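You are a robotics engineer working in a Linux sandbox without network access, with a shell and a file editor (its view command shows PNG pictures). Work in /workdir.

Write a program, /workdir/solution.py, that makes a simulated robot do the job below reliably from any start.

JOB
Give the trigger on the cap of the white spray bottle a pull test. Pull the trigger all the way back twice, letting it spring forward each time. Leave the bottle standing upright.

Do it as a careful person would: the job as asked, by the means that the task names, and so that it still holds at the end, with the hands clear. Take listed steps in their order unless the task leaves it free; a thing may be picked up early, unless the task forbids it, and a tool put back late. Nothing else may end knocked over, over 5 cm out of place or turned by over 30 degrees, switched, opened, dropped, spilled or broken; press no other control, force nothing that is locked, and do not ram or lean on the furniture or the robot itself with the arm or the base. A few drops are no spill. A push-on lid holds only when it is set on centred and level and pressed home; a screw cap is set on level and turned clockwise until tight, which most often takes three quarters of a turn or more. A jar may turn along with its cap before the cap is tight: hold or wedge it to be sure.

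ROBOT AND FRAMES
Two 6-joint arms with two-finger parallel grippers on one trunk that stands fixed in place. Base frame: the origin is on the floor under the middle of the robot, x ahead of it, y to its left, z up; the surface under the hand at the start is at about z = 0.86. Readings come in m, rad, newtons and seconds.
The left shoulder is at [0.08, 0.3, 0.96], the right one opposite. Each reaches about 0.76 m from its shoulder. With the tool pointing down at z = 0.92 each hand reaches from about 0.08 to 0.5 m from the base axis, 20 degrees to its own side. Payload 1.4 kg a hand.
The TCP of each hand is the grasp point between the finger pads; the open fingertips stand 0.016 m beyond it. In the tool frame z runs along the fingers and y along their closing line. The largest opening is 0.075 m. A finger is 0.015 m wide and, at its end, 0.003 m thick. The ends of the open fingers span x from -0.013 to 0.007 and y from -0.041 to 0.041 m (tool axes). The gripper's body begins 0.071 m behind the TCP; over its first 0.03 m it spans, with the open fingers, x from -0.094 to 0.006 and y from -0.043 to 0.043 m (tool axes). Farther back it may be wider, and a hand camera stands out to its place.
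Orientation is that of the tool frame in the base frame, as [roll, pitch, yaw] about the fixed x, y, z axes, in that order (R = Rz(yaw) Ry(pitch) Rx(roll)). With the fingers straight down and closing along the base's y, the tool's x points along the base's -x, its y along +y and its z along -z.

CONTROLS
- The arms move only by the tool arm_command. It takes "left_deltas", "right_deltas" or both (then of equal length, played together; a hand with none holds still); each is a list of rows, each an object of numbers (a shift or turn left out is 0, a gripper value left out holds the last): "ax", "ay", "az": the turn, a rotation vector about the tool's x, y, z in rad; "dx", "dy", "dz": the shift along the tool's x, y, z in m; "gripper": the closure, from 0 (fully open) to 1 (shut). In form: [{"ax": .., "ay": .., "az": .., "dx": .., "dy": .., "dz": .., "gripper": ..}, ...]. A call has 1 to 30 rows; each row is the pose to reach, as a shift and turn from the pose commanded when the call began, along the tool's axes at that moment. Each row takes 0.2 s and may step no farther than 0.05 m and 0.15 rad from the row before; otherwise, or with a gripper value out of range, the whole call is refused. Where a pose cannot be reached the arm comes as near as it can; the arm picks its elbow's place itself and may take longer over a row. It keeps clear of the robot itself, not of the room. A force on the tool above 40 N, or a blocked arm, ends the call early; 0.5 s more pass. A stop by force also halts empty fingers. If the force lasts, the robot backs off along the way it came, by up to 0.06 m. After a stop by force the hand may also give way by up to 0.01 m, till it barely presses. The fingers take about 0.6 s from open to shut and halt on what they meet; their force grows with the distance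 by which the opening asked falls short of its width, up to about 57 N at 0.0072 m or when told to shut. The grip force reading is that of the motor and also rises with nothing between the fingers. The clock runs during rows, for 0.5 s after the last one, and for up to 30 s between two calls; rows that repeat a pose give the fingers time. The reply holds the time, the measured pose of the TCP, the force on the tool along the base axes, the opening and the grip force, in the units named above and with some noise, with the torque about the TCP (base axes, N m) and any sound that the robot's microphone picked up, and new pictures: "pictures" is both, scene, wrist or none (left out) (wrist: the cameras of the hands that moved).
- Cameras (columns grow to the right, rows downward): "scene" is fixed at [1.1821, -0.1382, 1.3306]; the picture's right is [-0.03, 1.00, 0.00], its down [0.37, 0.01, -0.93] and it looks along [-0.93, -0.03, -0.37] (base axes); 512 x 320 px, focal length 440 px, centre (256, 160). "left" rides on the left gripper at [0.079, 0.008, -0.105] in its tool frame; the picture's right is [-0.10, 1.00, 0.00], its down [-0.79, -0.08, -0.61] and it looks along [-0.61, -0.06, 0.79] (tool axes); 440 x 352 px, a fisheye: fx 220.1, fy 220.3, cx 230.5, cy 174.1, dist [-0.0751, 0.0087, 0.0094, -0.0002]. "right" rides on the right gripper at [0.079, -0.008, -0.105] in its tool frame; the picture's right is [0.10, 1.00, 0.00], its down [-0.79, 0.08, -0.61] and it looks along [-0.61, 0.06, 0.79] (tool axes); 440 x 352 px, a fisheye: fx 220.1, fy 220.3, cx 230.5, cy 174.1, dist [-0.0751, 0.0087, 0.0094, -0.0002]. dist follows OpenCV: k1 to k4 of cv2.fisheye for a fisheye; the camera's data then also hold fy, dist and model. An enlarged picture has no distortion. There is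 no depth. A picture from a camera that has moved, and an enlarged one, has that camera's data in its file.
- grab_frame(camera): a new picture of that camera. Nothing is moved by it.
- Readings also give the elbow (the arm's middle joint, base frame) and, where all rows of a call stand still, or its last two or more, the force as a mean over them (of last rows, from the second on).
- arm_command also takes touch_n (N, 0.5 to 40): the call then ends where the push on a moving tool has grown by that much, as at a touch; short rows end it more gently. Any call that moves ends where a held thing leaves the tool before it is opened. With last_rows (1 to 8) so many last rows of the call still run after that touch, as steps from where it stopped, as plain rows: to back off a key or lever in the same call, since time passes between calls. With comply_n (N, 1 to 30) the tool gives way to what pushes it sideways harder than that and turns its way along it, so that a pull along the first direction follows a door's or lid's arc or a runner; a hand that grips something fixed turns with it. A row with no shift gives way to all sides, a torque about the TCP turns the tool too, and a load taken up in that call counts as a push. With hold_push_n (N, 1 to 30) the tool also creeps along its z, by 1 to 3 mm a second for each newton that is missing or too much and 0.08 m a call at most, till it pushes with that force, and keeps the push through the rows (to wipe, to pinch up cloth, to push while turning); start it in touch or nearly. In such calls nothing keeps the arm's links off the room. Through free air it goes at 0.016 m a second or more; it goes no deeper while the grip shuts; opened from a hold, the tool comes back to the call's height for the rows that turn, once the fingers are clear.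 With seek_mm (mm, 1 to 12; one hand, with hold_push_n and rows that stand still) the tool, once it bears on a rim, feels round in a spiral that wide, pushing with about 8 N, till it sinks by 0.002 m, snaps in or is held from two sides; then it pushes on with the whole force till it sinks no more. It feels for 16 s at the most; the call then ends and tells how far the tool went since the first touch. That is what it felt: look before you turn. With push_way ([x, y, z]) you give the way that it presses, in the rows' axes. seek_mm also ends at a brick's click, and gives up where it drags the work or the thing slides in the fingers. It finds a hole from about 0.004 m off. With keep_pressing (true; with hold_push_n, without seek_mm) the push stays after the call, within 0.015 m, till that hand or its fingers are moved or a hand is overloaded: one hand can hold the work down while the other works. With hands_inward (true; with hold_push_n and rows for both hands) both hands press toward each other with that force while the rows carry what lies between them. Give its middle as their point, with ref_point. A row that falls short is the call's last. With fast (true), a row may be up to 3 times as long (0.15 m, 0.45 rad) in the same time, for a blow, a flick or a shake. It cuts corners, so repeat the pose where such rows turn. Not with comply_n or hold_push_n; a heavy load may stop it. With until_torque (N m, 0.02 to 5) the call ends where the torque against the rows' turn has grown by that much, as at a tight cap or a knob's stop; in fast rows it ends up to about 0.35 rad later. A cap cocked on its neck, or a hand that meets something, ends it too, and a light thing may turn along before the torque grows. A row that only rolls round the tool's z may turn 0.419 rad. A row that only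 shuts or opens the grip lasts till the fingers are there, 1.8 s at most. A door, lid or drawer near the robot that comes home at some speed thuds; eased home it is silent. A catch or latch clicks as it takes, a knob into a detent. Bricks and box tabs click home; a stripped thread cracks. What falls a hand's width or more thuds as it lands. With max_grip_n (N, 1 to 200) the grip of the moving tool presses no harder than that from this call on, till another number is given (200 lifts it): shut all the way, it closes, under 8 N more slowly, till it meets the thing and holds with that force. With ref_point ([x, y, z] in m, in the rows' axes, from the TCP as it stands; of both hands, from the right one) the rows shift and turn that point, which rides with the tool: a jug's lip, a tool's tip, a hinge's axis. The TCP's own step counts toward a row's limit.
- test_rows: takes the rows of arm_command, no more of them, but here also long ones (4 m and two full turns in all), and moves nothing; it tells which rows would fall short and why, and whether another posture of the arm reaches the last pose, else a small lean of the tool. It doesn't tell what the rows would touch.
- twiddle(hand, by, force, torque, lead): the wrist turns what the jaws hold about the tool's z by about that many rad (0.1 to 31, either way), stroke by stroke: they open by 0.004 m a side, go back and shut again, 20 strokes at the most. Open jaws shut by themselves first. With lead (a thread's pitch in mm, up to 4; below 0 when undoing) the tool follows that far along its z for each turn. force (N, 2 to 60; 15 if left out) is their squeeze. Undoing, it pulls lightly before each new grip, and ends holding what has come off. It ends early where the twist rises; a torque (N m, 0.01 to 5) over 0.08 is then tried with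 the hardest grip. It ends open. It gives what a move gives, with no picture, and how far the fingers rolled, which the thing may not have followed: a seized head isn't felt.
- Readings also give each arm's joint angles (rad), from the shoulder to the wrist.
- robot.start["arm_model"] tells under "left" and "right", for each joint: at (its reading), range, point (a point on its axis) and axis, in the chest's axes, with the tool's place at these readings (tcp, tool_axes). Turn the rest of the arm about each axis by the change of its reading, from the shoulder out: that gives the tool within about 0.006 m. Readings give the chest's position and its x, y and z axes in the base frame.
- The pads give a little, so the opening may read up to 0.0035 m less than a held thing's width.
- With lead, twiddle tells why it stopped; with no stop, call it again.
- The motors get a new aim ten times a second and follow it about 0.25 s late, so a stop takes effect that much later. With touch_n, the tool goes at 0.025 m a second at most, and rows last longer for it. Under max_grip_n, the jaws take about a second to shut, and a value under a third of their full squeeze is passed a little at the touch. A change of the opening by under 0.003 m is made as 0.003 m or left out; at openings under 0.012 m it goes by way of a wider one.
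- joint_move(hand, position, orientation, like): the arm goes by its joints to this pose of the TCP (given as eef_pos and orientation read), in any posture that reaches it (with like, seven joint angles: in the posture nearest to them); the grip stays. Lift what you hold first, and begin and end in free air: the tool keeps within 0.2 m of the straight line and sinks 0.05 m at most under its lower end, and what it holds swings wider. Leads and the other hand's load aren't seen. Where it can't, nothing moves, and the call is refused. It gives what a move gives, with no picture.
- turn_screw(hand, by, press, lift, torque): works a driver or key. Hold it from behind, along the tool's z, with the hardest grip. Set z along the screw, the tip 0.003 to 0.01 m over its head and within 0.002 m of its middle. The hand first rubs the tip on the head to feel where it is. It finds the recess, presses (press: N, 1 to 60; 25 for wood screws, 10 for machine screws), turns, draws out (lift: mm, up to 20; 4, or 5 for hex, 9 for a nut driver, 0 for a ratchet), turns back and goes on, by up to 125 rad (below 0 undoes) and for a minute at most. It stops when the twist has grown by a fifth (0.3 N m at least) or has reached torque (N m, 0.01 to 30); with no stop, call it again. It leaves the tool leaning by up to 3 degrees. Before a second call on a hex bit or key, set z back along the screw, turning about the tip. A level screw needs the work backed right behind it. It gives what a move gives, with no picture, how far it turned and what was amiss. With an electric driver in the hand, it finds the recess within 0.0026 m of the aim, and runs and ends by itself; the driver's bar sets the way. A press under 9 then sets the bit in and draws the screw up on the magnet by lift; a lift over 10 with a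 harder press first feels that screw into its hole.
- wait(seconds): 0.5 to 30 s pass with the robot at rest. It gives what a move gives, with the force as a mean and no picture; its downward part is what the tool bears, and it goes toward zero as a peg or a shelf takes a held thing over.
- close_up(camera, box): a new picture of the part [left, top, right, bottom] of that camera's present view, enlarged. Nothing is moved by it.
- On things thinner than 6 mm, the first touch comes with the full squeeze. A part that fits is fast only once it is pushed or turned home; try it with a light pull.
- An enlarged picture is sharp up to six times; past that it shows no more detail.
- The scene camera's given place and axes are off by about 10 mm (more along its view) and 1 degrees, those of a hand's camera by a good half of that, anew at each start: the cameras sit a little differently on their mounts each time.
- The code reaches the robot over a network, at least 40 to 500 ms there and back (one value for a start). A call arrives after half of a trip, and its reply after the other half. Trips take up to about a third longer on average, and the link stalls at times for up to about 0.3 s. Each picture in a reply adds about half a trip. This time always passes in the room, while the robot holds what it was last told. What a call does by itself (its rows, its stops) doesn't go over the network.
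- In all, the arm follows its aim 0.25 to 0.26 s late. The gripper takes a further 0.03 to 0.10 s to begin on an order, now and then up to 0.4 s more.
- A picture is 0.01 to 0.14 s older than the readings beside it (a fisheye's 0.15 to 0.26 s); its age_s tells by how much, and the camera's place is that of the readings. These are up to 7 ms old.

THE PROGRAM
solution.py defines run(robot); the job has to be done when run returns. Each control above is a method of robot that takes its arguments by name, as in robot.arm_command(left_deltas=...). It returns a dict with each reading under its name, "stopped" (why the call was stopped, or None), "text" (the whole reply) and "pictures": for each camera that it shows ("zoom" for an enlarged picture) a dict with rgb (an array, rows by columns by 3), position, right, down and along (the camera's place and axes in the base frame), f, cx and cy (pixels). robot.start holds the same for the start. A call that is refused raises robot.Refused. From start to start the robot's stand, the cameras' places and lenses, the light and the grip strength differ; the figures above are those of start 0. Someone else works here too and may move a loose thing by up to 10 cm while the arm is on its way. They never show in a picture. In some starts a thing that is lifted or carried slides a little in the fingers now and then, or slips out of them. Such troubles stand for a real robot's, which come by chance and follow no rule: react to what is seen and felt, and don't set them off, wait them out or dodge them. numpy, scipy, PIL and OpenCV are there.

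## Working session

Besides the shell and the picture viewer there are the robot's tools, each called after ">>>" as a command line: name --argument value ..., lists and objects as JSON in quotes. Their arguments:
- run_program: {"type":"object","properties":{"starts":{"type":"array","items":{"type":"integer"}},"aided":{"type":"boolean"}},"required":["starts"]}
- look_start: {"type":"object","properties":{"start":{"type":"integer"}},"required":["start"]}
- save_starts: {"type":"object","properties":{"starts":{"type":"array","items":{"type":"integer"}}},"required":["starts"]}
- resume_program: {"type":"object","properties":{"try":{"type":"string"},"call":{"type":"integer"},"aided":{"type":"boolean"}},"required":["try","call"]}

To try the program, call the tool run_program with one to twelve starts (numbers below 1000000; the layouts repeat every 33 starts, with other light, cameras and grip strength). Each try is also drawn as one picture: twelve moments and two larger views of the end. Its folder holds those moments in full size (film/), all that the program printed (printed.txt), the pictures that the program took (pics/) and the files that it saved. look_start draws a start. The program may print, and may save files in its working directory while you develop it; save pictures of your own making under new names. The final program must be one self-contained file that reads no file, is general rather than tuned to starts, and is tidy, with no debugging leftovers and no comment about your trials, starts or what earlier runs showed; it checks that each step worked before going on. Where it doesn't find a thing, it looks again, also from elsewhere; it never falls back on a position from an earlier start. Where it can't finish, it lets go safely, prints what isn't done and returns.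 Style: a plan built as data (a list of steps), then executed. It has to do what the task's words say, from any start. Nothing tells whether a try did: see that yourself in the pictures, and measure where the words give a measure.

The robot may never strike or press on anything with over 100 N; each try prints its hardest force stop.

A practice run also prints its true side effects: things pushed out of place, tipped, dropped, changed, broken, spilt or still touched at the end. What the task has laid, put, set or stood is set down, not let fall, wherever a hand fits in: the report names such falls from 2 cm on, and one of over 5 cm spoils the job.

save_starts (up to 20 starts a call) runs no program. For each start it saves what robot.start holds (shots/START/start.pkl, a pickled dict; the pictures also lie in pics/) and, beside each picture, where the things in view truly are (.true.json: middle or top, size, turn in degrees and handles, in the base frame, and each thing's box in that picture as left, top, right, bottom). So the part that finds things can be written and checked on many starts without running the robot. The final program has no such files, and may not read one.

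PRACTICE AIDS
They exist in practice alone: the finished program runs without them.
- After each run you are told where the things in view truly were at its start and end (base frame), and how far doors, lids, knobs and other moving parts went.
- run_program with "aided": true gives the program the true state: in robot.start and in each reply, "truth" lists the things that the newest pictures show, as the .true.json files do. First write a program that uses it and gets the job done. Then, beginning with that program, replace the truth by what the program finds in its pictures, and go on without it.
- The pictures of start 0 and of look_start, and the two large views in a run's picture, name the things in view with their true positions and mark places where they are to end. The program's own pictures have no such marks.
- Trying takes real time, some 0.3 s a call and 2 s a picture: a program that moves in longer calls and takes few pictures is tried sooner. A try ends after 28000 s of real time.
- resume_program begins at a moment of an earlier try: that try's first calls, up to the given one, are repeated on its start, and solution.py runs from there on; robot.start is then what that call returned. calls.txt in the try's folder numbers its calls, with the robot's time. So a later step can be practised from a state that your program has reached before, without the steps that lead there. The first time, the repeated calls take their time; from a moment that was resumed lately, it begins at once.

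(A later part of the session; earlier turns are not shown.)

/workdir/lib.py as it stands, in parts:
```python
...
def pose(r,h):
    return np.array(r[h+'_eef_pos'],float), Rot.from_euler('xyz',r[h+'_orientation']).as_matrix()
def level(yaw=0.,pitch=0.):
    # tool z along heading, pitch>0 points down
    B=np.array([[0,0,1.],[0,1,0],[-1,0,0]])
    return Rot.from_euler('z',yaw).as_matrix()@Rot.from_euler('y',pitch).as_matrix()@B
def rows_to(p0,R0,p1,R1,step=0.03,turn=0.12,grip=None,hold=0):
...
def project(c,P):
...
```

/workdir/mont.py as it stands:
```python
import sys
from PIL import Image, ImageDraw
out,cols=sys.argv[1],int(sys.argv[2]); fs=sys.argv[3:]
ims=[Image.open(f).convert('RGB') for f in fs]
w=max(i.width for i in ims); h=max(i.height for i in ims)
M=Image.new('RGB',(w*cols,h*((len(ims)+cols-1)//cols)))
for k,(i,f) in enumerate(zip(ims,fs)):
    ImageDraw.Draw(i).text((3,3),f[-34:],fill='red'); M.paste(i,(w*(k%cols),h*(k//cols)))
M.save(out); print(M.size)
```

View /workdir/pics/m1.png

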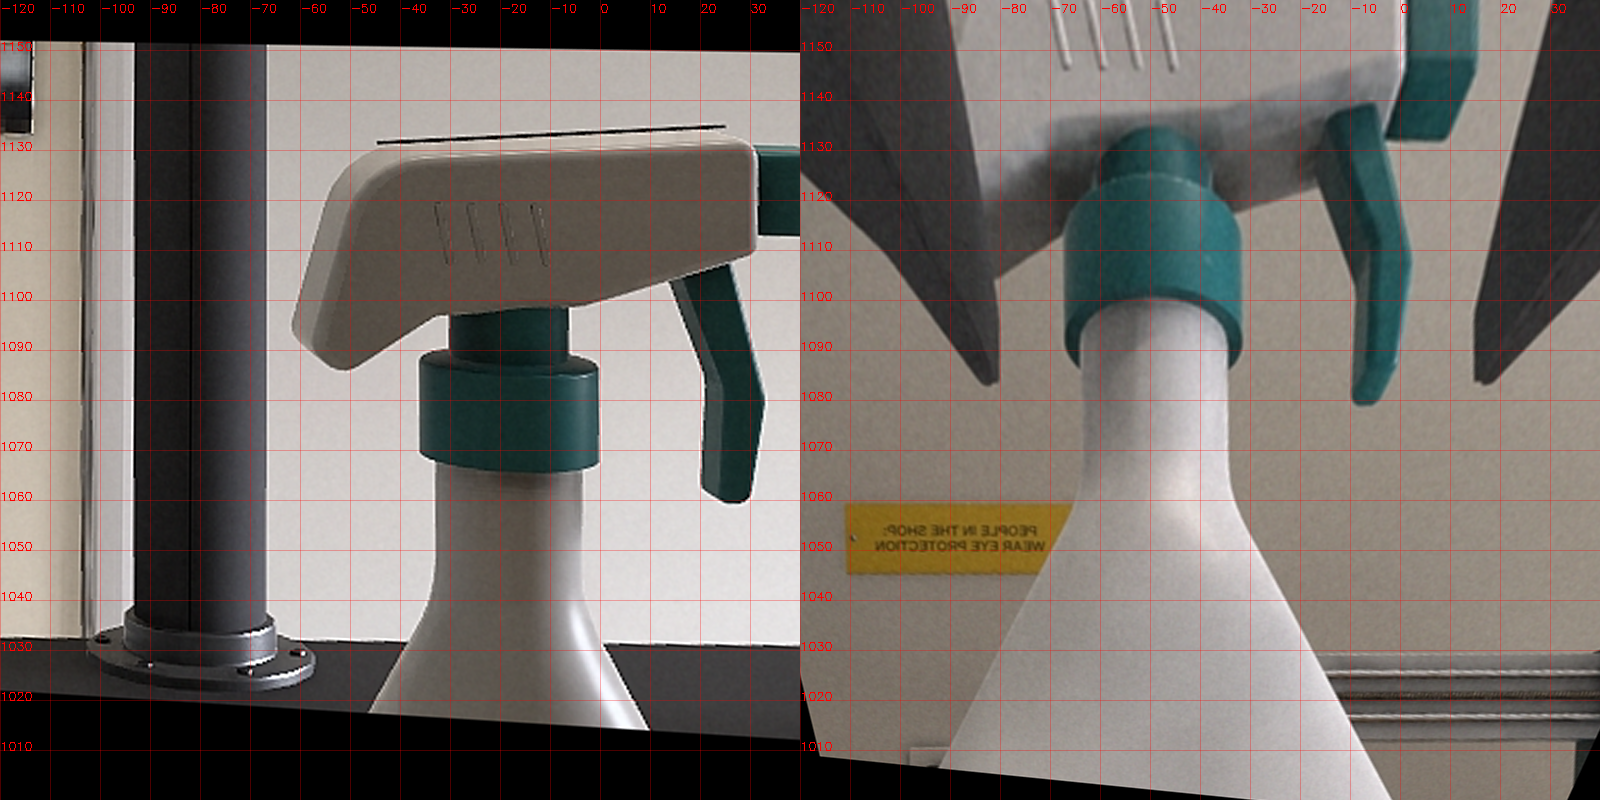

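```bash
cd /workdir; cat > ik.py <<'E'
from lib import *
from scipy.optimize import least_squares
AM=pickle.load(open('shots/0/start.pkl','rb'))['arm_model']
def fk(h,q):
    m=AM[h]; p=np.array(m['tcp']); R=np.array(m['tool_axes']).T
    for i in range(6,-1,-1):
        if i==2: continue
        Q=Rot.from_rotvec(np.array(m['axis'][i])*(q[i]-m['at'][i])).as_matrix(); o=np.array(m['point'][i])
        p=o+Q@(p-o); R=Q@R
    return p+[0,0,0.96],R
def ik(h,p,R):
    m=AM[h]; idx=[0,1,3,4,5,6]; rg=np.array(m['range'])[idx]
    def f(x):
        q=np.zeros(7); q[idx]=x; a,B=fk(h,q)
        return np.r_[a-p,0.2*Rot.from_matrix(R.T@B).as_rotvec()]
    s=least_squares(f,[0.5,0.2,2,-0.6,2.1,0],bounds=(rg[:,0],rg[:,1]))
    return s.x.round(2),round(float(np.linalg.norm(s.fun)),4)
if __name__=='__main__':
    print(fk('right',[0.702, 0.325, 0.0, 1.876, -0.628, 2.272, -0.002])[0])
    for p,yaw in [((0.33,-0.2),0.4),((0.36,-0.12),0),((0.33,-0.12),0),((0.30,-0.05),0),((0.33,0),0),((0.36,-0.3),0),((0.36,-0.2),0),((0.64,0.01),0),((0.70,0.0),0),((0.74,0.0),0),((0.74,-0.1),0),((0.64,0.1),0),((0.59,0.05),0),((0.64,0),-0.5),((0.59,-0.05),-0.5),((0.64,0),0.7),((0.64,0),1.5)]:
        print(p,yaw,[ik('right',np.r_[p,1.06],level(yaw,pt)) for pt in (0,-0.2)])
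E
python ik.py
cat > probe2.py <<'E'
def run(robot):
    r=robot.start; log=[]
    rng=np.random.default_rng(int(r['pictures']['scene']['rgb'].sum()))
    h='right' if rng.random()<0.65 else 'left'; sg=-1 if h=='right' else 1
    truth=None
    def note(tag,x):
        nonlocal truth
        b=[t for t in x.get('truth',[]) if t['name']=='spray bottle']
        if b:
            if truth and (truth['centre']!=b[0]['centre']): print('MOVED',tag,x.get('time'),truth,b[0],pose(r,h)[0])
            truth=b[0]
        log.append((tag,h,x,truth,pose(r,h)))
    note('start',r)
    def head(): return np.array(truth['centre'])+[0,0,0.095]
    def zoom(tag,cam,c,P,half):
        u=project(c,P)[0]; H,W=c['rgb'].shape[:2]
        u=np.clip(u,half,[W-half,H-half])
        note(tag,robot.close_up(camera=cam,box=[int(u[0]-half),int(u[1]-half),int(u[0]+half),int(u[1]+half)]))
    zoom('scenezoom','scene',r['pictures']['scene'],head(),60)
    def go(tag,p,R,**k):
        nonlocal r
        r=robot.arm_command(**{h+'_deltas':rows_to(*pose(r,h),np.array(p),R,hold=1)},**k); note(tag,r)
    p,R=pose(r,h)
    go('up',p+[-0.02,0,0.08],R)
    go('look0',[0.37,0.25*sg,1.07],level(-0.3*sg,0.3),pictures='wrist')
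    go('look1',[0.35,0.10*sg,1.06],level(),pictures='wrist')
    zoom('zoom1',h,r['pictures'][h],head(),60)
    for i,d in enumerate((0.14,0.09,0.06)):
        yaw=np.radians(truth['yaw']+90)+rng.uniform(-0.3,0.3)*(i<2)
        Rr=level(yaw,rng.uniform(-0.15,0.1)); c=head()
        go('near%d'%i,np.r_[c[:2]+[0,0.008]-d*Rr[:2,2],1.065],Rr,pictures='wrist')
        zoom('nearzoom%d'%i,h,r['pictures'][h],head()-[0,0,0.02],85)
    pickle.dump(log,open('log.pkl','wb'))
E
cat lib.py probe2.py > solution.py
```

```text
[ 0.54052637 -0.03423472  1.06981669]
(0.33, -0.2) 0.4 [(array([ 0.29, -1.01,  2.81, -0.22,  1.46, -0.  ]), 0.0), (array([ 0.29, -1.01,  3.  , -0.62,  1.46,  0.02]), 0.0)]
(0.36, -0.12) 0 [(array([ 0.93, -0.39,  2.61, -0.65,  2.5 ,  0.  ]), 0.0), (array([ 0.95, -0.2 ,  2.77, -1.33,  2.49, -0.27]), 0.0)]
(0.33, -0.12) 0 [(array([ 1.05, -0.48,  2.66, -0.61,  2.62,  0.  ]), 0.0), (array([ 1.07, -0.25,  2.82, -1.4 ,  2.61, -0.35]), 0.0)]
(0.3, -0.05) 0 [(array([ 1.28, -0.22,  2.5 , -0.71,  2.86,  0.  ]), 0.0), (array([ 1.29, -0.02,  2.63, -1.54,  2.8 , -0.48]), 0.0094)]
(0.33, 0) 0 [(array([ 1.24,  0.01,  2.3 , -0.74,  2.81,  0.  ]), 0.0), (array([ 1.25,  0.2 ,  2.4 , -1.54,  2.77, -0.48]), 0.0051)]
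(0.36, -0.3) 0 [(array([-0.  , -0.93,  2.8 , -0.29,  1.57, -0.  ]), 0.0), (array([-0.  , -0.9 ,  2.99, -0.71,  1.57, -0.  ]), 0.0)]
(0.36, -0.2) 0 [(array([ 0.64, -0.72,  2.75, -0.46,  2.21, -0.  ]), 0.0), (array([ 0.66, -0.59,  2.93, -1.02,  2.22, -0.15]), 0.0)]
(0.64, 0.01) 0 [(array([ 0.64,  0.73,  1.29, -0.45,  2.21, -0.  ]), 0.0), (array([ 0.65,  0.79,  1.41, -0.87,  2.21, -0.15]), 0.0)]
(0.7, 0.0) 0 [(array([ 0.56,  0.95,  0.9 , -0.28,  2.14, -0.  ]), 0.0), (array([ 0.57,  0.97,  1.06, -0.7 ,  2.13, -0.13]), 0.0)]
(0.74, 0.0) 0 [(array([ 0.53,  1.29,  0.24,  0.03,  2.09, -0.  ]), 0.004), (array([ 0.53,  1.2 ,  0.62, -0.48,  2.09, -0.12]), 0.0)]
(0.74, -0.1) 0 [(array([ 0.37,  0.89,  1.  , -0.32,  1.94, -0.  ]), 0.0), (array([ 0.37,  0.92,  1.15, -0.72,  1.94, -0.08]), 0.0)]
(0.64, 0.1) 0 [(array([ 0.77,  1.05,  0.7 , -0.19,  2.34,  0.  ]), 0.0), (array([ 0.78,  1.07,  0.9 , -0.67,  2.33, -0.19]), 0.0)]
(0.59, 0.05) 0 [(array([ 0.77,  0.68,  1.38, -0.49,  2.34,  0.  ]), 0.0), (array([ 0.77,  0.75,  1.49, -0.94,  2.33, -0.19]), 0.0)]
(0.64, 0) -0.5 [(array([ 0.72,  1.06,  0.68, -0.18,  2.79,  0.  ]), 0.0), (array([ 0.73,  1.16,  0.79, -0.92,  2.75, -0.51]), 0.0)]
(0.59, -0.05) -0.5 [(array([ 0.71,  0.69,  1.37, -0.48,  2.78,  0.  ]), 0.0), (array([ 0.72,  0.82,  1.44, -1.22,  2.74, -0.5 ]), 0.0)]
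(0.64, 0) 0.7 [(array([ 0.4 ,  0.63,  1.46, -0.52,  1.27, -0.  ]), 0.0), (array([ 0.4 ,  0.69,  1.57, -0.9 ,  1.28,  0.06]), 0.0)]
(0.64, 0) 1.5 [(array([ 0.23,  1.14,  0.53, -0.11,  0.3 , -0.  ]), 0.0), (array([ 0.22,  1.24,  0.63, -0.92,  0.35,  0.58]), 0.0)]
```

>>> run_program --starts '[0,1,2,4,6,8,14,17,18,23,24,32]' --aided true

```text
start 0: the program ran to its end; ended at 12 s after 11 calls; force stops 0; side effects: none; picture: runs/004_start0/film.png
truly, at the start (base frame, m): spray bottle trigger middle [0.59, -0.061, 1.085], turned to -0.0 degrees (shut 0.0, open 20.0); spray bottle middle [0.59, -0.097, 0.995], turned -90.0 degrees; new carriage bolt middle [0.74, 0.423, 0.868], turned -90.0 degrees; top supply drawer middle [0.602, 0.551, 0.713], slid to 0.0 (shut 0.0, open 0.36); new carriage bolt middle [0.74, 0.457, 0.868], turned -90.0 degrees; new carriage bolt middle [0.74, 0.491, 0.868], turned -90.0 degrees; start button middle [0.787, -0.245, 0.926], slid to -0.0 (shut 0.0, open 0.003); new carriage bolt middle [0.74, 0.525, 0.868], turned -90.0 degrees
truly, at the end (base frame, m): spray bottle trigger middle [0.59, -0.061, 1.085], turned to -0.0 degrees (shut 0.0, open 20.0); spray bottle middle [0.59, -0.097, 0.995], turned -90.0 degrees; stop button middle [0.787, -0.305, 0.935], slid to 0.0 (shut 0.0, open 0.005); second hold-down clamp middle [0.882, -0.105, 0.948], turned to 0.0 degrees (shut 0.0, open 90.0); program dial middle [0.85, -0.299, 0.932], turned to 0.0 degrees (shut 0.0, open 90.0)
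truly, parts that move: spray bottle trigger turns from 0 (shut) to 20 (open) degrees: -0 at the start, -0 to -0 on the way, -0 at the end; top supply drawer slides from 0 (shut) to 360 (open) mm: 0 at the start, 0 to 0 on the way, 0 at the end; start button slides from 0 (shut) to 3 (open) mm: -0 at the start, -0 to -0 on the way, -0 at the end; stop button slides from 0 (shut) to 5 (open) mm: 0 at the start, 0 to 0 on the way, 0 at the end; second clamp stud slides from 0 (shut) to 3 (open) mm: 0 at the start, 0 to 0 on the way, 0 at the end; second hold-down clamp turns from 0 (shut) to 90 (open) degrees: 0 at the start, 0 to 0 on the way, 0 at the end; program dial turns from 0 (shut) to 90 (open) degrees: 0 at the start, 0 to 0 on the way, 0 at the end

start 1: the program ran to its end; ended at 13 s after 11 calls; force stops 0; side effects: none; picture: runs/004_start1/film.png
truly, at the start (base frame, m): spray bottle trigger middle [0.54, -0.011, 1.085], turned to -0.0 degrees (shut 0.0, open 20.0); spray bottle middle [0.54, -0.047, 0.995], turned -90.0 degrees; new carriage bolt middle [0.69, 0.473, 0.868], turned -90.0 degrees; new carriage bolt middle [0.69, 0.507, 0.868], turned -90.0 degrees; start button middle [0.737, -0.195, 0.926], slid to -0.0 (shut 0.0, open 0.003); new carriage bolt middle [0.69, 0.541, 0.868], turned -90.0 degrees; top supply drawer middle [0.552, 0.601, 0.713], slid to 0.0 (shut 0.0, open 0.36); new carriage bolt middle [0.69, 0.575, 0.868], turned -90.0 degrees; program dial middle [0.8, -0.249, 0.932], turned to 0.0 degrees (shut 0.0, open 90.0); router power switch middle [0.8, -0.195, 0.932], turned to 0.0 degrees (shut 0.0, open 90.0); oil tin middle [0.82, 0.445, 0.89], turned -90.0 degrees
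truly, at the end (base frame, m): spray bottle trigger middle [0.54, -0.011, 1.085], turned to -0.0 degrees (shut 0.0, open 20.0); spray bottle middle [0.54, -0.047, 0.995], turned -90.0 degrees; start button middle [0.737, -0.195, 0.926], slid to -0.0 (shut 0.0, open 0.003); new carriage bolt middle [0.69, 0.473, 0.868], turned -90.0 degrees; new carriage bolt middle [0.69, 0.507, 0.868], turned -90.0 degrees; stop button middle [0.737, -0.255, 0.935], slid to 0.0 (shut 0.0, open 0.005); second hold-down clamp middle [0.832, -0.055, 0.948], turned to 0.0 degrees (shut 0.0, open 90.0); new carriage bolt middle [0.69, 0.541, 0.868], turned -90.0 degrees; top supply drawer middle [0.552, 0.601, 0.713], slid to 0.0 (shut 0.0, open 0.36); router power switch middle [0.8, -0.195, 0.932], turned to 0.0 degrees (shut 0.0, open 90.0); new carriage bolt middle [0.69, 0.575, 0.868], turned -90.0 degrees; program dial middle [0.8, -0.249, 0.932], turned to 0.0 degrees (shut 0.0, open 90.0); first hold-down clamp middle [0.832, 0.295, 0.948], turned to 0.0 degrees (shut 0.0, open 90.0); oil tin middle [0.82, 0.445, 0.89], turned -90.0 degrees
truly, parts that move: spray bottle trigger turns from 0 (shut) to 20 (open) degrees: -0 at the start, -0 to -0 on the way, -0 at the end; start button slides from 0 (shut) to 3 (open) mm: -0 at the start, -0 to -0 on the way, -0 at the end; top supply drawer slides from 0 (shut) to 360 (open) mm: 0 at the start, 0 to 0 on the way, 0 at the end; program dial turns from 0 (shut) to 90 (open) degrees: 0 at the start, 0 to 0 on the way, 0 at the end; router power switch turns from 0 (shut) to 90 (open) degrees: 0 at the start, 0 to 0 on the way, 0 at the end; stop button slides from 0 (shut) to 5 (open) mm: 0 at the start, 0 to 0 on the way, 0 at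 the end; first hold-down clamp turns from 0 (shut) to 90 (open) degrees: 0 at the start, 0 to 0 on the way, 0 at the end; second hold-down clamp turns from 0 (shut) to 90 (open) degrees: 0 at the start, 0 to 0 on the way, 0 at the end

start 2: the program ran to its end; ended at 14 s after 11 calls; force stops 0; side effects: none; picture: runs/004_start2/film.png
truly, at the start (base frame, m): spray bottle trigger middle [0.64, -0.061, 1.085], turned to -0.0 degrees (shut 0.0, open 20.0); spray bottle middle [0.64, -0.097, 0.995], turned -90.0 degrees; top supply drawer middle [0.652, 0.551, 0.713], slid to 0.0 (shut 0.0, open 0.36); new carriage bolt middle [0.79, 0.423, 0.868], turned -90.0 degrees; new carriage bolt middle [0.79, 0.457, 0.868], turned -90.0 degrees; new carriage bolt middle [0.79, 0.491, 0.868], turned -90.0 degrees; stop button middle [0.837, -0.305, 0.935], slid to 0.0 (shut 0.0, open 0.005); start button middle [0.837, -0.245, 0.926], slid to -0.0 (shut 0.0, open 0.003)
truly, at the end (base frame, m): spray bottle trigger middle [0.64, -0.061, 1.085], turned to -0.0 degrees (shut 0.0, open 20.0); spray bottle middle [0.64, -0.097, 0.995], turned -90.0 degrees; start button middle [0.837, -0.245, 0.926], slid to -0.0 (shut 0.0, open 0.003); stop button middle [0.837, -0.305, 0.935], slid to 0.0 (shut 0.0, open 0.005); second hold-down clamp middle [0.932, -0.105, 0.948], turned to 0.0 degrees (shut 0.0, open 90.0); router power switch middle [0.9, -0.245, 0.932], turned to 0.0 degrees (shut 0.0, open 90.0); top supply drawer middle [0.652, 0.551, 0.713], slid to 0.0 (shut 0.0, open 0.36); program dial middle [0.9, -0.299, 0.932], turned to 0.0 degrees (shut 0.0, open 90.0); new carriage bolt middle [0.79, 0.423, 0.868], turned -90.0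 degrees; new carriage bolt middle [0.79, 0.457, 0.868], turned -90.0 degrees; new carriage bolt middle [0.79, 0.491, 0.868], turned -90.0 degrees
truly, parts that move: spray bottle trigger turns from 0 (shut) to 20 (open) degrees: -0 at the start, -0 to -0 on the way, -0 at the end; top supply drawer slides from 0 (shut) to 360 (open) mm: 0 at the start, 0 to 0 on the way, 0 at the end; stop button slides from 0 (shut) to 5 (open) mm: 0 at the start, 0 to 0 on the way, 0 at the end; start button slides from 0 (shut) to 3 (open) mm: -0 at the start, -0 to -0 on the way, -0 at the end; second hold-down clamp turns from 0 (shut) to 90 (open) degrees: 0 at the start, 0 to 0 on the way, 0 at the end; router power switch turns from 0 (shut) to 90 (open) degrees: 0 at the start, 0 to 0 on the way, 0 at the end; program dial turns from 0 (shut) to 90 (open) degrees: 0 at the start, 0 to 0 on the way, 0 at the end

start 4: the program ran to its end; ended at 12 s after 11 calls; force stops 0; side effects: none; picture: runs/004_start4/film.png
truly, at the start (base frame, m): spray bottle trigger middle [0.54, -0.011, 1.085], turned to -0.0 degrees (shut 0.0, open 20.0); spray bottle middle [0.54, -0.047, 0.995], turned -90.0 degrees; new carriage bolt middle [0.69, 0.473, 0.868], turned -90.0 degrees; new carriage bolt middle [0.69, 0.507, 0.868], turned -90.0 degrees; start button middle [0.737, -0.195, 0.926], slid to -0.0 (shut 0.0, open 0.003); new carriage bolt middle [0.69, 0.541, 0.868], turned -90.0 degrees; top supply drawer middle [0.552, 0.601, 0.713], slid to 0.0 (shut 0.0, open 0.36); new carriage bolt middle [0.69, 0.575, 0.868], turned -90.0 degrees; program dial middle [0.8, -0.249, 0.932], turned to 0.0 degrees (shut 0.0, open 90.0); router power switch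 middle [0.8, -0.195, 0.932], turned to 0.0 degrees (shut 0.0, open 90.0); oil tin middle [0.82, 0.445, 0.89], turned -90.0 degrees
truly, at the end (base frame, m): spray bottle trigger middle [0.54, -0.011, 1.085], turned to -0.0 degrees (shut 0.0, open 20.0); spray bottle middle [0.54, -0.047, 0.995], turned -90.0 degrees; start button middle [0.737, -0.195, 0.926], slid to -0.0 (shut 0.0, open 0.003); stop button middle [0.737, -0.255, 0.935], slid to 0.0 (shut 0.0, open 0.005); second hold-down clamp middle [0.832, -0.055, 0.948], turned to 0.0 degrees (shut 0.0, open 90.0); program dial middle [0.8, -0.249, 0.932], turned to 0.0 degrees (shut 0.0, open 90.0)
truly, parts that move: spray bottle trigger turns from 0 (shut) to 20 (open) degrees: -0 at the start, -0 to -0 on the way, -0 at the end; start button slides from 0 (shut) to 3 (open) mm: -0 at the start, -0 to -0 on the way, -0 at the end; top supply drawer slides from 0 (shut) to 360 (open) mm: 0 at the start, 0 to 0 on the way, 0 at the end; program dial turns from 0 (shut) to 90 (open) degrees: 0 at the start, 0 to 0 on the way, 0 at the end; router power switch turns from 0 (shut) to 90 (open) degrees: 0 at the start, 0 to 0 on the way, 0 at the end; stop button slides from 0 (shut) to 5 (open) mm: 0 at the start, 0 to 0 on the way, 0 at the end; second hold-down clamp turns from 0 (shut) to 90 (open) degrees: 0 at the start, 0 to 0 on the way, 0 at the end

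start 6: the program ran to its end; ended at 16 s after 11 calls; force stops 0; side effects: none; picture: runs/004_start6/film.png
truly, at the start (base frame, m): spray bottle trigger middle [0.59, -0.061, 1.085], turned to -0.0 degrees (shut 0.0, open 20.0); spray bottle middle [0.59, -0.097, 0.995], turned -90.0 degrees; new carriage bolt middle [0.74, 0.423, 0.868], turned -90.0 degrees; top supply drawer middle [0.602, 0.551, 0.713], slid to 0.0 (shut 0.0, open 0.36); new carriage bolt middle [0.74, 0.457, 0.868], turned -90.0 degrees; new carriage bolt middle [0.74, 0.491, 0.868], turned -90.0 degrees; start button middle [0.787, -0.245, 0.926], slid to -0.0 (shut 0.0, open 0.003); new carriage bolt middle [0.74, 0.525, 0.868], turned -90.0 degrees
truly, at the end (base frame, m): spray bottle trigger middle [0.59, -0.061, 1.085], turned to -0.0 degrees (shut 0.0, open 20.0); spray bottle middle [0.59, -0.097, 0.995], turned -90.0 degrees; start button middle [0.787, -0.245, 0.926], slid to -0.0 (shut 0.0, open 0.003); stop button middle [0.787, -0.305, 0.935], slid to 0.0 (shut 0.0, open 0.005); second hold-down clamp middle [0.882, -0.105, 0.948], turned to 0.0 degrees (shut 0.0, open 90.0); program dial middle [0.85, -0.299, 0.932], turned to 0.0 degrees (shut 0.0, open 90.0)
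truly, parts that move: spray bottle trigger turns from 0 (shut) to 20 (open) degrees: -0 at the start, -0 to -0 on the way, -0 at the end; top supply drawer slides from 0 (shut) to 360 (open) mm: 0 at the start, 0 to 0 on the way, 0 at the end; start button slides from 0 (shut) to 3 (open) mm: -0 at the start, -0 to -0 on the way, -0 at the end; stop button slides from 0 (shut) to 5 (open) mm: 0 at the start, 0 to 0 on the way, 0 at the end; second clamp stud slides from 0 (shut) to 3 (open) mm: 0 at the start, 0 to 0 on the way, 0 at the end; second hold-down clamp turns from 0 (shut) to 90 (open) degrees: 0 at the start, 0 to 0 on the way, 0 at the end; program dial turns from 0 (shut) to 90 (open) degrees: 0 at the start, 0 to 0 on the way, 0 at the end

start 8: the program ran to its end; ended at 15 s after 11 calls; force stops 0; side effects: none; picture: runs/004_start8/film.png
truly, at the start (base frame, m): spray bottle trigger middle [0.59, -0.011, 1.085], turned to -0.0 degrees (shut 0.0, open 20.0); spray bottle middle [0.59, -0.047, 0.995], turned -90.0 degrees; new carriage bolt middle [0.74, 0.473, 0.868], turned -90.0 degrees; new carriage bolt middle [0.74, 0.507, 0.868], turned -90.0 degrees; top supply drawer middle [0.602, 0.601, 0.713], slid to 0.0 (shut 0.0, open 0.36); start button middle [0.787, -0.195, 0.926], slid to -0.0 (shut 0.0, open 0.003); new carriage bolt middle [0.74, 0.541, 0.868], turned -90.0 degrees; new carriage bolt middle [0.74, 0.575, 0.868], turned -90.0 degrees
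truly, at the end (base frame, m): spray bottle trigger middle [0.59, -0.011, 1.085], turned to -0.0 degrees (shut 0.0, open 20.0); spray bottle middle [0.59, -0.047, 0.995], turned -90.0 degrees; start button middle [0.787, -0.195, 0.926], slid to -0.0 (shut 0.0, open 0.003); stop button middle [0.787, -0.255, 0.935], slid to 0.0 (shut 0.0, open 0.005); second hold-down clamp middle [0.882, -0.055, 0.948], turned to 0.0 degrees (shut 0.0, open 90.0); router power switch middle [0.85, -0.195, 0.932], turned to 0.0 degrees (shut 0.0, open 90.0); new carriage bolt middle [0.74, 0.473, 0.868], turned -90.0 degrees; program dial middle [0.85, -0.249, 0.932], turned to 0.0 degrees (shut 0.0, open 90.0); new carriage bolt middle [0.74, 0.507, 0.868], turned -90.0 degrees; top supply drawer middle [0.602, 0.601, 0.713], slid to 0.0 (shut 0.0, open 0.36); new carriage bolt middle [0.74, 0.541, 0.868], turned -90.0 degrees; new carriage bolt middle [0.74, 0.575, 0.868], turned -90.0 degrees
truly, parts that move: spray bottle trigger turns from 0 (shut) to 20 (open) degrees: -0 at the start, -0 to -0 on the way, -0 at the end; top supply drawer slides from 0 (shut) to 360 (open) mm: 0 at the start, 0 to 0 on the way, 0 at the end; start button slides from 0 (shut) to 3 (open) mm: -0 at the start, -0 to -0 on the way, -0 at the end; stop button slides from 0 (shut) to 5 (open) mm: 0 at the start, 0 to 0 on the way, 0 at the end; router power switch turns from 0 (shut) to 90 (open) degrees: 0 at the start, 0 to 0 on the way, 0 at the end; second hold-down clamp turns from 0 (shut) to 90 (open) degrees: 0 at the start, 0 to 0 on the way, 0 at the end; program dial turns from 0 (shut) to 90 (open) degrees: 0 at the start, 0 to 0 on the way, 0 at the end

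start 14: the program ran to its end; ended at 11 s after 11 calls; force stops 0; side effects: none; picture: runs/004_start14/film.png
truly, at the start (base frame, m): spray bottle trigger middle [0.54, -0.011, 1.085], turned to -0.0 degrees (shut 0.0, open 20.0); spray bottle middle [0.54, -0.047, 0.995], turned -90.0 degrees; new carriage bolt middle [0.69, 0.473, 0.868], turned -90.0 degrees; new carriage bolt middle [0.69, 0.507, 0.868], turned -90.0 degrees; start button middle [0.737, -0.195, 0.926], slid to -0.0 (shut 0.0, open 0.003); new carriage bolt middle [0.69, 0.541, 0.868], turned -90.0 degrees; top supply drawer middle [0.552, 0.601, 0.713], slid to 0.0 (shut 0.0, open 0.36); new carriage bolt middle [0.69, 0.575, 0.868], turned -90.0 degrees; program dial middle [0.8, -0.249, 0.932], turned to 0.0 degrees (shut 0.0, open 90.0); router power switch middle [0.8, -0.195, 0.932], turned to 0.0 degrees (shut 0.0, open 90.0); oil tin middle [0.82, 0.445, 0.89], turned -90.0 degrees
truly, at the end (base frame, m): spray bottle trigger middle [0.54, -0.011, 1.085], turned to -0.0 degrees (shut 0.0, open 20.0); spray bottle middle [0.54, -0.047, 0.995], turned -90.0 degrees; start button middle [0.737, -0.195, 0.926], slid to -0.0 (shut 0.0, open 0.003); stop button middle [0.737, -0.255, 0.935], slid to 0.0 (shut 0.0, open 0.005); second hold-down clamp middle [0.832, -0.055, 0.948], turned to 0.0 degrees (shut 0.0, open 90.0); router power switch middle [0.8, -0.195, 0.932], turned to 0.0 degrees (shut 0.0, open 90.0); program dial middle [0.8, -0.249, 0.932], turned to 0.0 degrees (shut 0.0, open 90.0)
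truly, parts that move: spray bottle trigger turns from 0 (shut) to 20 (open) degrees: -0 at the start, -0 to -0 on the way, -0 at the end; start button slides from 0 (shut) to 3 (open) mm: -0 at the start, -0 to -0 on the way, -0 at the end; top supply drawer slides from 0 (shut) to 360 (open) mm: 0 at the start, 0 to 0 on the way, 0 at the end; program dial turns from 0 (shut) to 90 (open) degrees: 0 at the start, 0 to 0 on the way, 0 at the end; router power switch turns from 0 (shut) to 90 (open) degrees: 0 at the start, 0 to 0 on the way, 0 at the end; stop button slides from 0 (shut) to 5 (open) mm: 0 at the start, 0 to 0 on the way, 0 at the end; second hold-down clamp turns from 0 (shut) to 90 (open) degrees: 0 at the start, 0 to 0 on the way, 0 at the end

start 17: the program ran to its end; ended at 12 s after 11 calls; force stops 0; side effects: none; picture: runs/004_start17/film.png
truly, at the start (base frame, m): spray bottle trigger middle [0.59, -0.011, 1.085], turned to -0.0 degrees (shut 0.0, open 20.0); spray bottle middle [0.59, -0.047, 0.995], turned -90.0 degrees; new carriage bolt middle [0.74, 0.473, 0.868], turned -90.0 degrees; new carriage bolt middle [0.74, 0.507, 0.868], turned -90.0 degrees; top supply drawer middle [0.602, 0.601, 0.713], slid to 0.0 (shut 0.0, open 0.36); start button middle [0.787, -0.195, 0.926], slid to -0.0 (shut 0.0, open 0.003); new carriage bolt middle [0.74, 0.541, 0.868], turned -90.0 degrees; new carriage bolt middle [0.74, 0.575, 0.868], turned -90.0 degrees
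truly, at the end (base frame, m): spray bottle trigger middle [0.59, -0.011, 1.085], turned to -0.0 degrees (shut 0.0, open 20.0); spray bottle middle [0.59, -0.047, 0.995], turned -90.0 degrees; start button middle [0.787, -0.195, 0.926], slid to -0.0 (shut 0.0, open 0.003); stop button middle [0.787, -0.255, 0.935], slid to 0.0 (shut 0.0, open 0.005); second hold-down clamp middle [0.882, -0.055, 0.948], turned to 0.0 degrees (shut 0.0, open 90.0); program dial middle [0.85, -0.249, 0.932], turned to 0.0 degrees (shut 0.0, open 90.0)
truly, parts that move: spray bottle trigger turns from 0 (shut) to 20 (open) degrees: -0 at the start, -0 to -0 on the way, -0 at the end; top supply drawer slides from 0 (shut) to 360 (open) mm: 0 at the start, 0 to 0 on the way, 0 at the end; start button slides from 0 (shut) to 3 (open) mm: -0 at the start, -0 to -0 on the way, -0 at the end; stop button slides from 0 (shut) to 5 (open) mm: 0 at the start, 0 to 0 on the way, 0 at the end; router power switch turns from 0 (shut) to 90 (open) degrees: 0 at the start, 0 to 0 on the way, 0 at the end; second hold-down clamp turns from 0 (shut) to 90 (open) degrees: 0 at the start, 0 to 0 on the way, 0 at the end; program dial turns from 0 (shut) to 90 (open) degrees: 0 at the start, 0 to 0 on the way, 0 at the end

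start 18: the program ran to its end; ended at 11 s after 11 calls; force stops 0; side effects: none; picture: runs/004_start18/film.png
truly, at the start (base frame, m): spray bottle trigger middle [0.54, -0.011, 1.085], turned to -0.0 degrees (shut 0.0, open 20.0); spray bottle middle [0.54, -0.047, 0.995], turned -90.0 degrees; new carriage bolt middle [0.69, 0.473, 0.868], turned -90.0 degrees; new carriage bolt middle [0.69, 0.507, 0.868], turned -90.0 degrees; start button middle [0.737, -0.195, 0.926], slid to -0.0 (shut 0.0, open 0.003); new carriage bolt middle [0.69, 0.541, 0.868], turned -90.0 degrees; top supply drawer middle [0.552, 0.601, 0.713], slid to 0.0 (shut 0.0, open 0.36); new carriage bolt middle [0.69, 0.575, 0.868], turned -90.0 degrees; program dial middle [0.8, -0.249, 0.932], turned to 0.0 degrees (shut 0.0, open 90.0); router power switch middle [0.8, -0.195, 0.932], turned to 0.0 degrees (shut 0.0, open 90.0); oil tin middle [0.82, 0.445, 0.89], turned -90.0 degrees
truly, at the end (base frame, m): spray bottle trigger middle [0.54, -0.011, 1.085], turned to -0.0 degrees (shut 0.0, open 20.0); spray bottle middle [0.54, -0.047, 0.995], turned -90.0 degrees; start button middle [0.737, -0.195, 0.926], slid to -0.0 (shut 0.0, open 0.003); new carriage bolt middle [0.69, 0.473, 0.868], turned -90.0 degrees; stop button middle [0.737, -0.255, 0.935], slid to 0.0 (shut 0.0, open 0.005); new carriage bolt middle [0.69, 0.507, 0.868], turned -90.0 degrees; second hold-down clamp middle [0.832, -0.055, 0.948], turned to 0.0 degrees (shut 0.0, open 90.0); router power switch middle [0.8, -0.195, 0.932], turned to 0.0 degrees (shut 0.0, open 90.0); new carriage bolt middle [0.69, 0.541, 0.868], turned -90.0 degrees; top supply drawer middle [0.552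, 0.601, 0.713], slid to 0.0 (shut 0.0, open 0.36); program dial middle [0.8, -0.249, 0.932], turned to 0.0 degrees (shut 0.0, open 90.0); new carriage bolt middle [0.69, 0.575, 0.868], turned -90.0 degrees; first hold-down clamp middle [0.832, 0.295, 0.948], turned to 0.0 degrees (shut 0.0, open 90.0); oil tin middle [0.82, 0.445, 0.89], turned -90.0 degrees
truly, parts that move: spray bottle trigger turns from 0 (shut) to 20 (open) degrees: -0 at the start, -0 to -0 on the way, -0 at the end; start button slides from 0 (shut) to 3 (open) mm: -0 at the start, -0 to -0 on the way, -0 at the end; top supply drawer slides from 0 (shut) to 360 (open) mm: 0 at the start, 0 to 0 on the way, 0 at the end; program dial turns from 0 (shut) to 90 (open) degrees: 0 at the start, 0 to 0 on the way, 0 at the end; router power switch turns from 0 (shut) to 90 (open) degrees: 0 at the start, 0 to 0 on the way, 0 at the end; stop button slides from 0 (shut) to 5 (open) mm: 0 at the start, 0 to 0 on the way, 0 at the end; first hold-down clamp turns from 0 (shut) to 90 (open) degrees: 0 at the start, 0 to 0 on the way, 0 at the end; second hold-down clamp turns from 0 (shut) to 90 (open) degrees: 0 at the start, 0 to 0 on the way, 0 at the end

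start 23: the program ran to its end; ended at 12 s after 11 calls; force stops 0; side effects: none; picture: runs/004_start23/film.png
truly, at the start (base frame, m): spray bottle trigger middle [0.59, -0.011, 1.085], turned to -0.0 degrees (shut 0.0, open 20.0); spray bottle middle [0.59, -0.047, 0.995], turned -90.0 degrees; new carriage bolt middle [0.74, 0.473, 0.868], turned -90.0 degrees; new carriage bolt middle [0.74, 0.507, 0.868], turned -90.0 degrees; stop button middle [0.787, -0.255, 0.935], slid to 0.0 (shut 0.0, open 0.005); top supply drawer middle [0.602, 0.601, 0.713], slid to 0.0 (shut 0.0, open 0.36); start button middle [0.787, -0.195, 0.926], slid to -0.0 (shut 0.0, open 0.003); new carriage bolt middle [0.74, 0.541, 0.868], turned -90.0 degrees; new carriage bolt middle [0.74, 0.575, 0.868], turned -90.0 degrees
truly, at the end (base frame, m): spray bottle trigger middle [0.59, -0.011, 1.085], turned to -0.0 degrees (shut 0.0, open 20.0); spray bottle middle [0.59, -0.047, 0.995], turned -90.0 degrees; start button middle [0.787, -0.195, 0.926], slid to -0.0 (shut 0.0, open 0.003); stop button middle [0.787, -0.255, 0.935], slid to 0.0 (shut 0.0, open 0.005); new carriage bolt middle [0.74, 0.473, 0.868], turned -90.0 degrees; second hold-down clamp middle [0.882, -0.055, 0.948], turned to 0.0 degrees (shut 0.0, open 90.0); router power switch middle [0.85, -0.195, 0.932], turned to 0.0 degrees (shut 0.0, open 90.0); new carriage bolt middle [0.74, 0.507, 0.868], turned -90.0 degrees; top supply drawer middle [0.602, 0.601, 0.713], slid to 0.0 (shut 0.0, open 0.36); new carriage bolt middle [0.74, 0.541, 0.868], turned -90.0 degrees; program dial middle [0.85, -0.249, 0.932], turned to 0.0 degrees (shut 0.0, open 90.0); new carriage bolt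 middle [0.74, 0.575, 0.868], turned -90.0 degrees
truly, parts that move: spray bottle trigger turns from 0 (shut) to 20 (open) degrees: -0 at the start, -0 to -0 on the way, -0 at the end; stop button slides from 0 (shut) to 5 (open) mm: 0 at the start, 0 to 0 on the way, 0 at the end; top supply drawer slides from 0 (shut) to 360 (open) mm: 0 at the start, 0 to 0 on the way, 0 at the end; start button slides from 0 (shut) to 3 (open) mm: -0 at the start, -0 to -0 on the way, -0 at the end; second hold-down clamp turns from 0 (shut) to 90 (open) degrees: 0 at the start, 0 to 0 on the way, 0 at the end; router power switch turns from 0 (shut) to 90 (open) degrees: 0 at the start, 0 to 0 on the way, 0 at the end; program dial turns from 0 (shut) to 90 (open) degrees: 0 at the start, 0 to 0 on the way, 0 at the end

start 24: the program ran to its end; ended at 14 s after 11 calls; force stops 0; side effects: none; picture: runs/004_start24/film.png
truly, at the start (base frame, m): spray bottle trigger middle [0.64, 0.039, 1.085], turned to -0.0 degrees (shut 0.0, open 20.0); spray bottle middle [0.64, 0.003, 0.995], turned -90.0 degrees; new carriage bolt middle [0.79, 0.523, 0.868], turned -90.0 degrees
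truly, at the end (base frame, m): spray bottle trigger middle [0.64, 0.039, 1.085], turned to -0.0 degrees (shut 0.0, open 20.0); spray bottle middle [0.64, 0.003, 0.995], turned -90.0 degrees; start button middle [0.837, -0.145, 0.926], slid to -0.0 (shut 0.0, open 0.003); stop button middle [0.837, -0.205, 0.935], slid to 0.0 (shut 0.0, open 0.005); second hold-down clamp middle [0.932, -0.005, 0.948], turned to 0.0 degrees (shut 0.0, open 90.0); router power switch middle [0.9, -0.145, 0.932], turned to 0.0 degrees (shut 0.0, open 90.0); program dial middle [0.9, -0.199, 0.932], turned to 0.0 degrees (shut 0.0, open 90.0)
truly, parts that move: spray bottle trigger turns from 0 (shut) to 20 (open) degrees: -0 at the start, -0 to -0 on the way, -0 at the end; start button slides from 0 (shut) to 3 (open) mm: -0 at the start, -0 to -0 on the way, -0 at the end; stop button slides from 0 (shut) to 5 (open) mm: 0 at the start, 0 to 0 on the way, 0 at the end; second hold-down clamp turns from 0 (shut) to 90 (open) degrees: 0 at the start, 0 to 0 on the way, 0 at the end; router power switch turns from 0 (shut) to 90 (open) degrees: 0 at the start, 0 to 0 on the way, 0 at the end; program dial turns from 0 (shut) to 90 (open) degrees: 0 at the start, 0 to 0 on the way, 0 at the end

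start 32: the program ran to its end; ended at 15 s after 11 calls; force stops 0; side effects: none; picture: runs/004_start32/film.png
truly, at the start (base frame, m): spray bottle trigger middle [0.59, -0.011, 1.085], turned to -0.0 degrees (shut 0.0, open 20.0); spray bottle middle [0.59, -0.047, 0.995], turned -90.0 degrees; new carriage bolt middle [0.74, 0.473, 0.868], turned -90.0 degrees; new carriage bolt middle [0.74, 0.507, 0.868], turned -90.0 degrees; stop button middle [0.787, -0.255, 0.935], slid to 0.0 (shut 0.0, open 0.005); top supply drawer middle [0.602, 0.601, 0.713], slid to 0.0 (shut 0.0, open 0.36); start button middle [0.787, -0.195, 0.926], slid to -0.0 (shut 0.0, open 0.003); new carriage bolt middle [0.74, 0.541, 0.868], turned -90.0 degrees; new carriage bolt middle [0.74, 0.575, 0.868], turned -90.0 degrees
truly, at the end (base frame, m): spray bottle trigger middle [0.59, -0.011, 1.085], turned to -0.0 degrees (shut 0.0, open 20.0); spray bottle middle [0.59, -0.047, 0.995], turned -90.0 degrees; start button middle [0.787, -0.195, 0.926], slid to -0.0 (shut 0.0, open 0.003); new carriage bolt middle [0.74, 0.473, 0.868], turned -90.0 degrees; stop button middle [0.787, -0.255, 0.935], slid to 0.0 (shut 0.0, open 0.005); second hold-down clamp middle [0.882, -0.055, 0.948], turned to 0.0 degrees (shut 0.0, open 90.0); new carriage bolt middle [0.74, 0.507, 0.868], turned -90.0 degrees; router power switch middle [0.85, -0.195, 0.932], turned to 0.0 degrees (shut 0.0, open 90.0); top supply drawer middle [0.602, 0.601, 0.713], slid to 0.0 (shut 0.0, open 0.36); new carriage bolt middle [0.74, 0.541, 0.868], turned -90.0 degrees; program dial middle [0.85, -0.249, 0.932], turned to 0.0 degrees (shut 0.0, open 90.0); new carriage bolt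 middle [0.74, 0.575, 0.868], turned -90.0 degrees
truly, parts that move: spray bottle trigger turns from 0 (shut) to 20 (open) degrees: -0 at the start, -0 to -0 on the way, -0 at the end; stop button slides from 0 (shut) to 5 (open) mm: 0 at the start, 0 to 0 on the way, 0 at the end; top supply drawer slides from 0 (shut) to 360 (open) mm: 0 at the start, 0 to 0 on the way, 0 at the end; start button slides from 0 (shut) to 3 (open) mm: -0 at the start, -0 to -0 on the way, -0 at the end; second hold-down clamp turns from 0 (shut) to 90 (open) degrees: 0 at the start, 0 to 0 on the way, 0 at the end; router power switch turns from 0 (shut) to 90 (open) degrees: 0 at the start, 0 to 0 on the way, 0 at the end; program dial turns from 0 (shut) to 90 (open) degrees: 0 at the start, 0 to 0 on the way, 0 at the end
```

```bash
cd /workdir; cat runs/004*/printed.txt | head; ls runs/004_start0/pics | grep png | tr '\n' ' '; python mont.py pics/m1.png 4 runs/004*/pics/004_[lr]*.png;  python mont.py pics/m2.png 4 runs/004*/pics/011_zoom.png
```

```text
000_left.png 000_right.png 000_scene.png 001_zoom.png 003_left.png 004_left.png 006_zoom.png 007_left.png 008_zoom.png 009_left.png 010_zoom.png 011_left.png 013_zoom.png (1760, 1056)
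(1760, 440)
```

View /workdir/pics/m1.png

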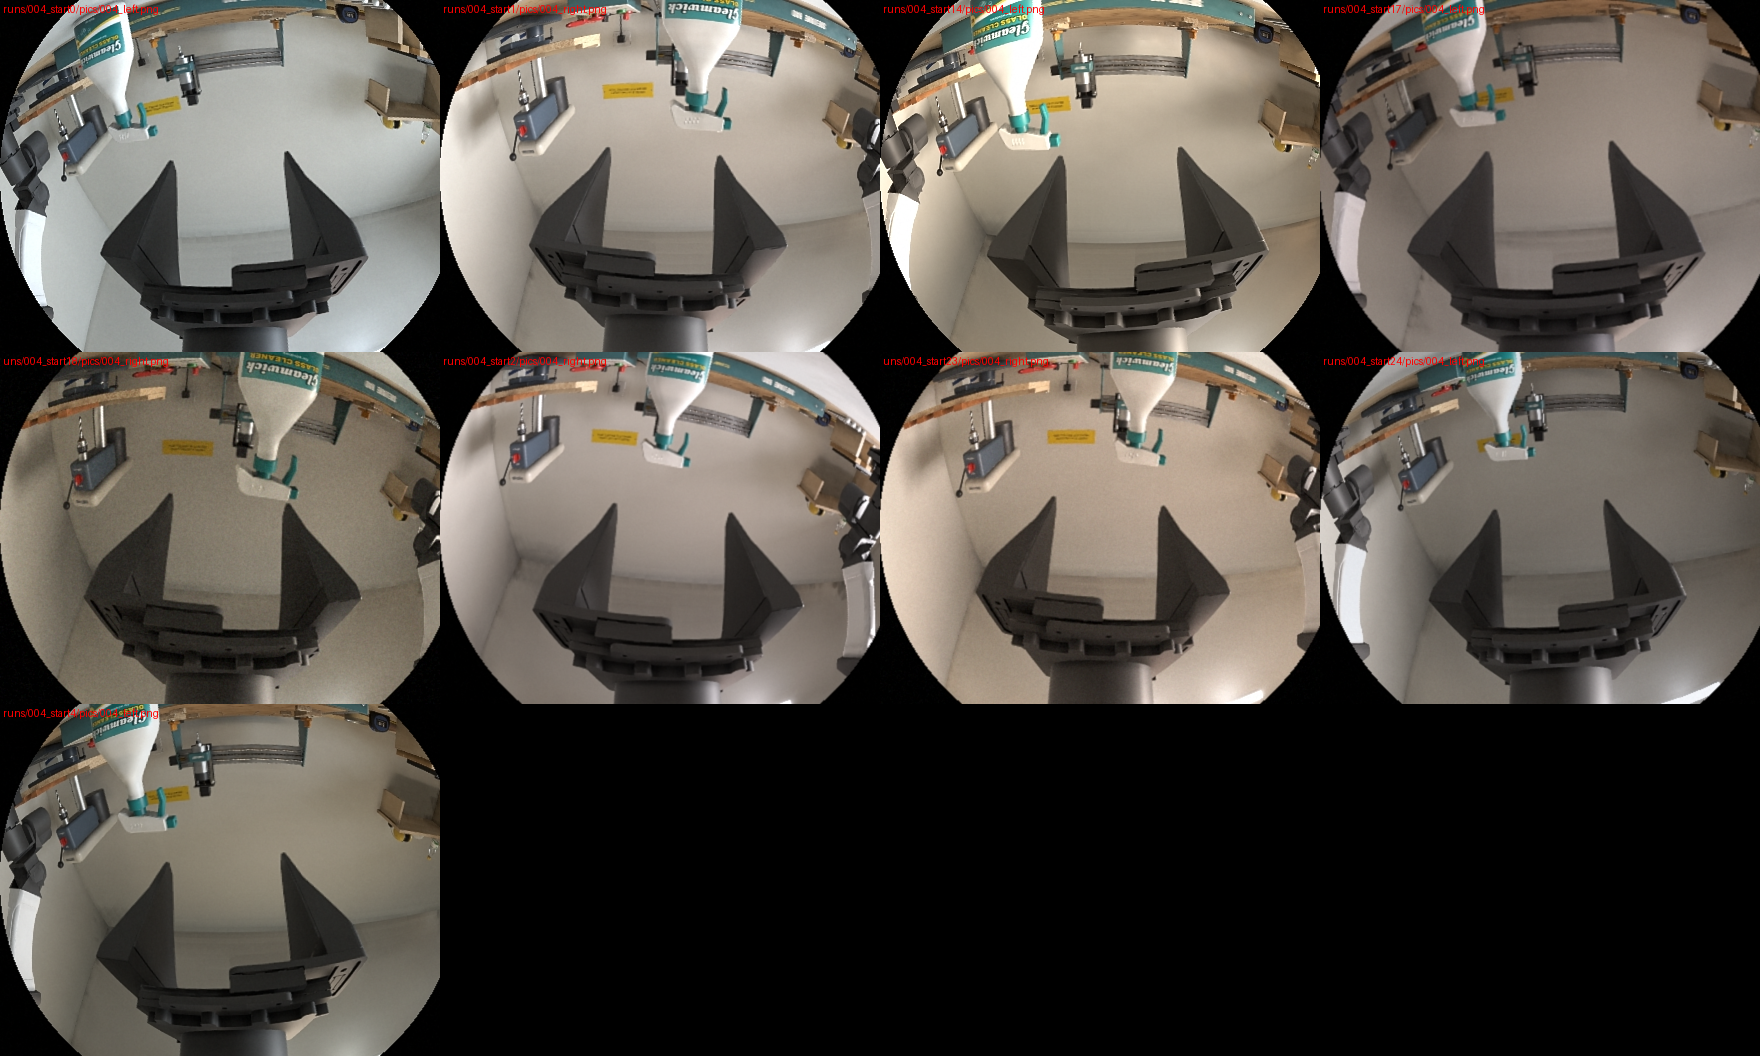

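View /workdir/pics/m2.png

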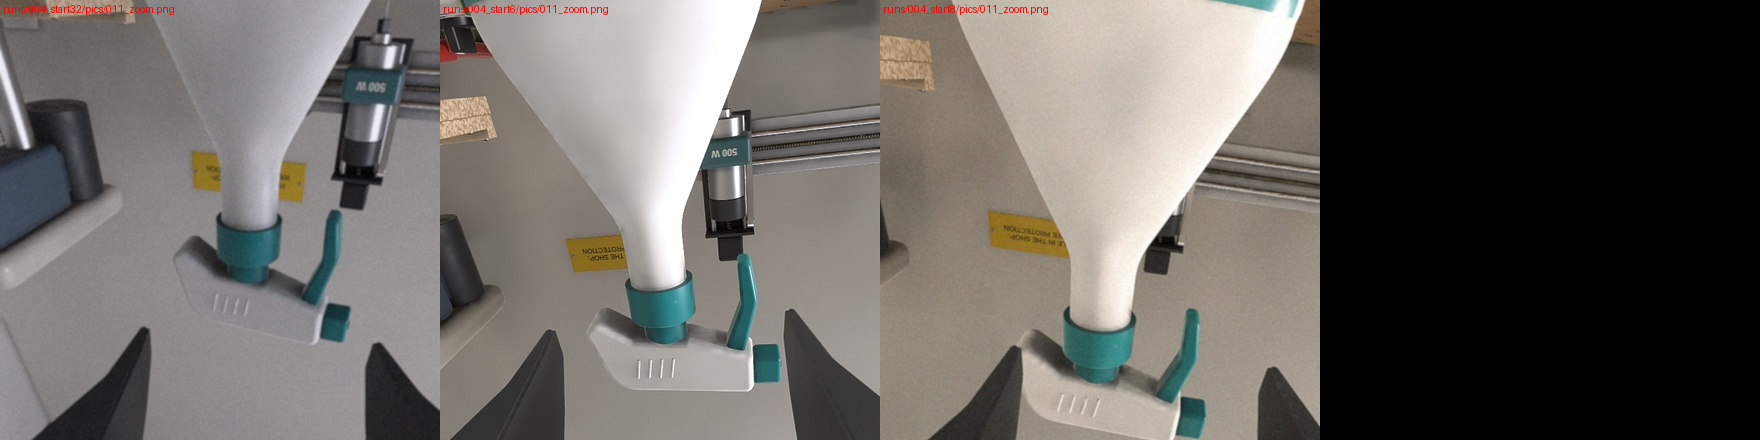

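```bash
cd /workdir; cat > data.py <<'E'
import glob,pickle
def load(pat='runs/004*'):
    out=[]
    for d in sorted(glob.glob(pat)):
        for tag,h,x,truth,ps in pickle.load(open(d+'/log.pkl','rb')):
            for cam,c in x.get('pictures',{}).items():
                out.append(dict(run=d.split('start')[1],tag=tag,hand=h,cam=cam,c=c,truth=truth,pose=ps,r=x))
    return out
E
python - <<'E'
from data import *
import numpy as np,cv2
D=[d for d in load() if d['tag']=='scenezoom']
print([(d['run'],d['c']['rgb'].shape) for d in D])
ims=[d['c']['rgb'][:320,96:416] for d in D if d['run'] in('2','18','23','24','32','6')]
cv2.imwrite('pics/m1.png',cv2.resize(np.vstack([np.hstack(ims[:3]),np.hstack(ims[3:])]),None,fx=1.3,fy=1.3)[...,::-1])
E
```

```text
[('0', (320, 512, 3)), ('1', (320, 512, 3)), ('14', (320, 512, 3)), ('17', (320, 512, 3)), ('18', (320, 512, 3)), ('2', (320, 512, 3)), ('23', (320, 512, 3)), ('24', (320, 512, 3)), ('32', (320, 512, 3)), ('4', (320, 512, 3)), ('6', (320, 512, 3)), ('8', (320, 512, 3))]
```

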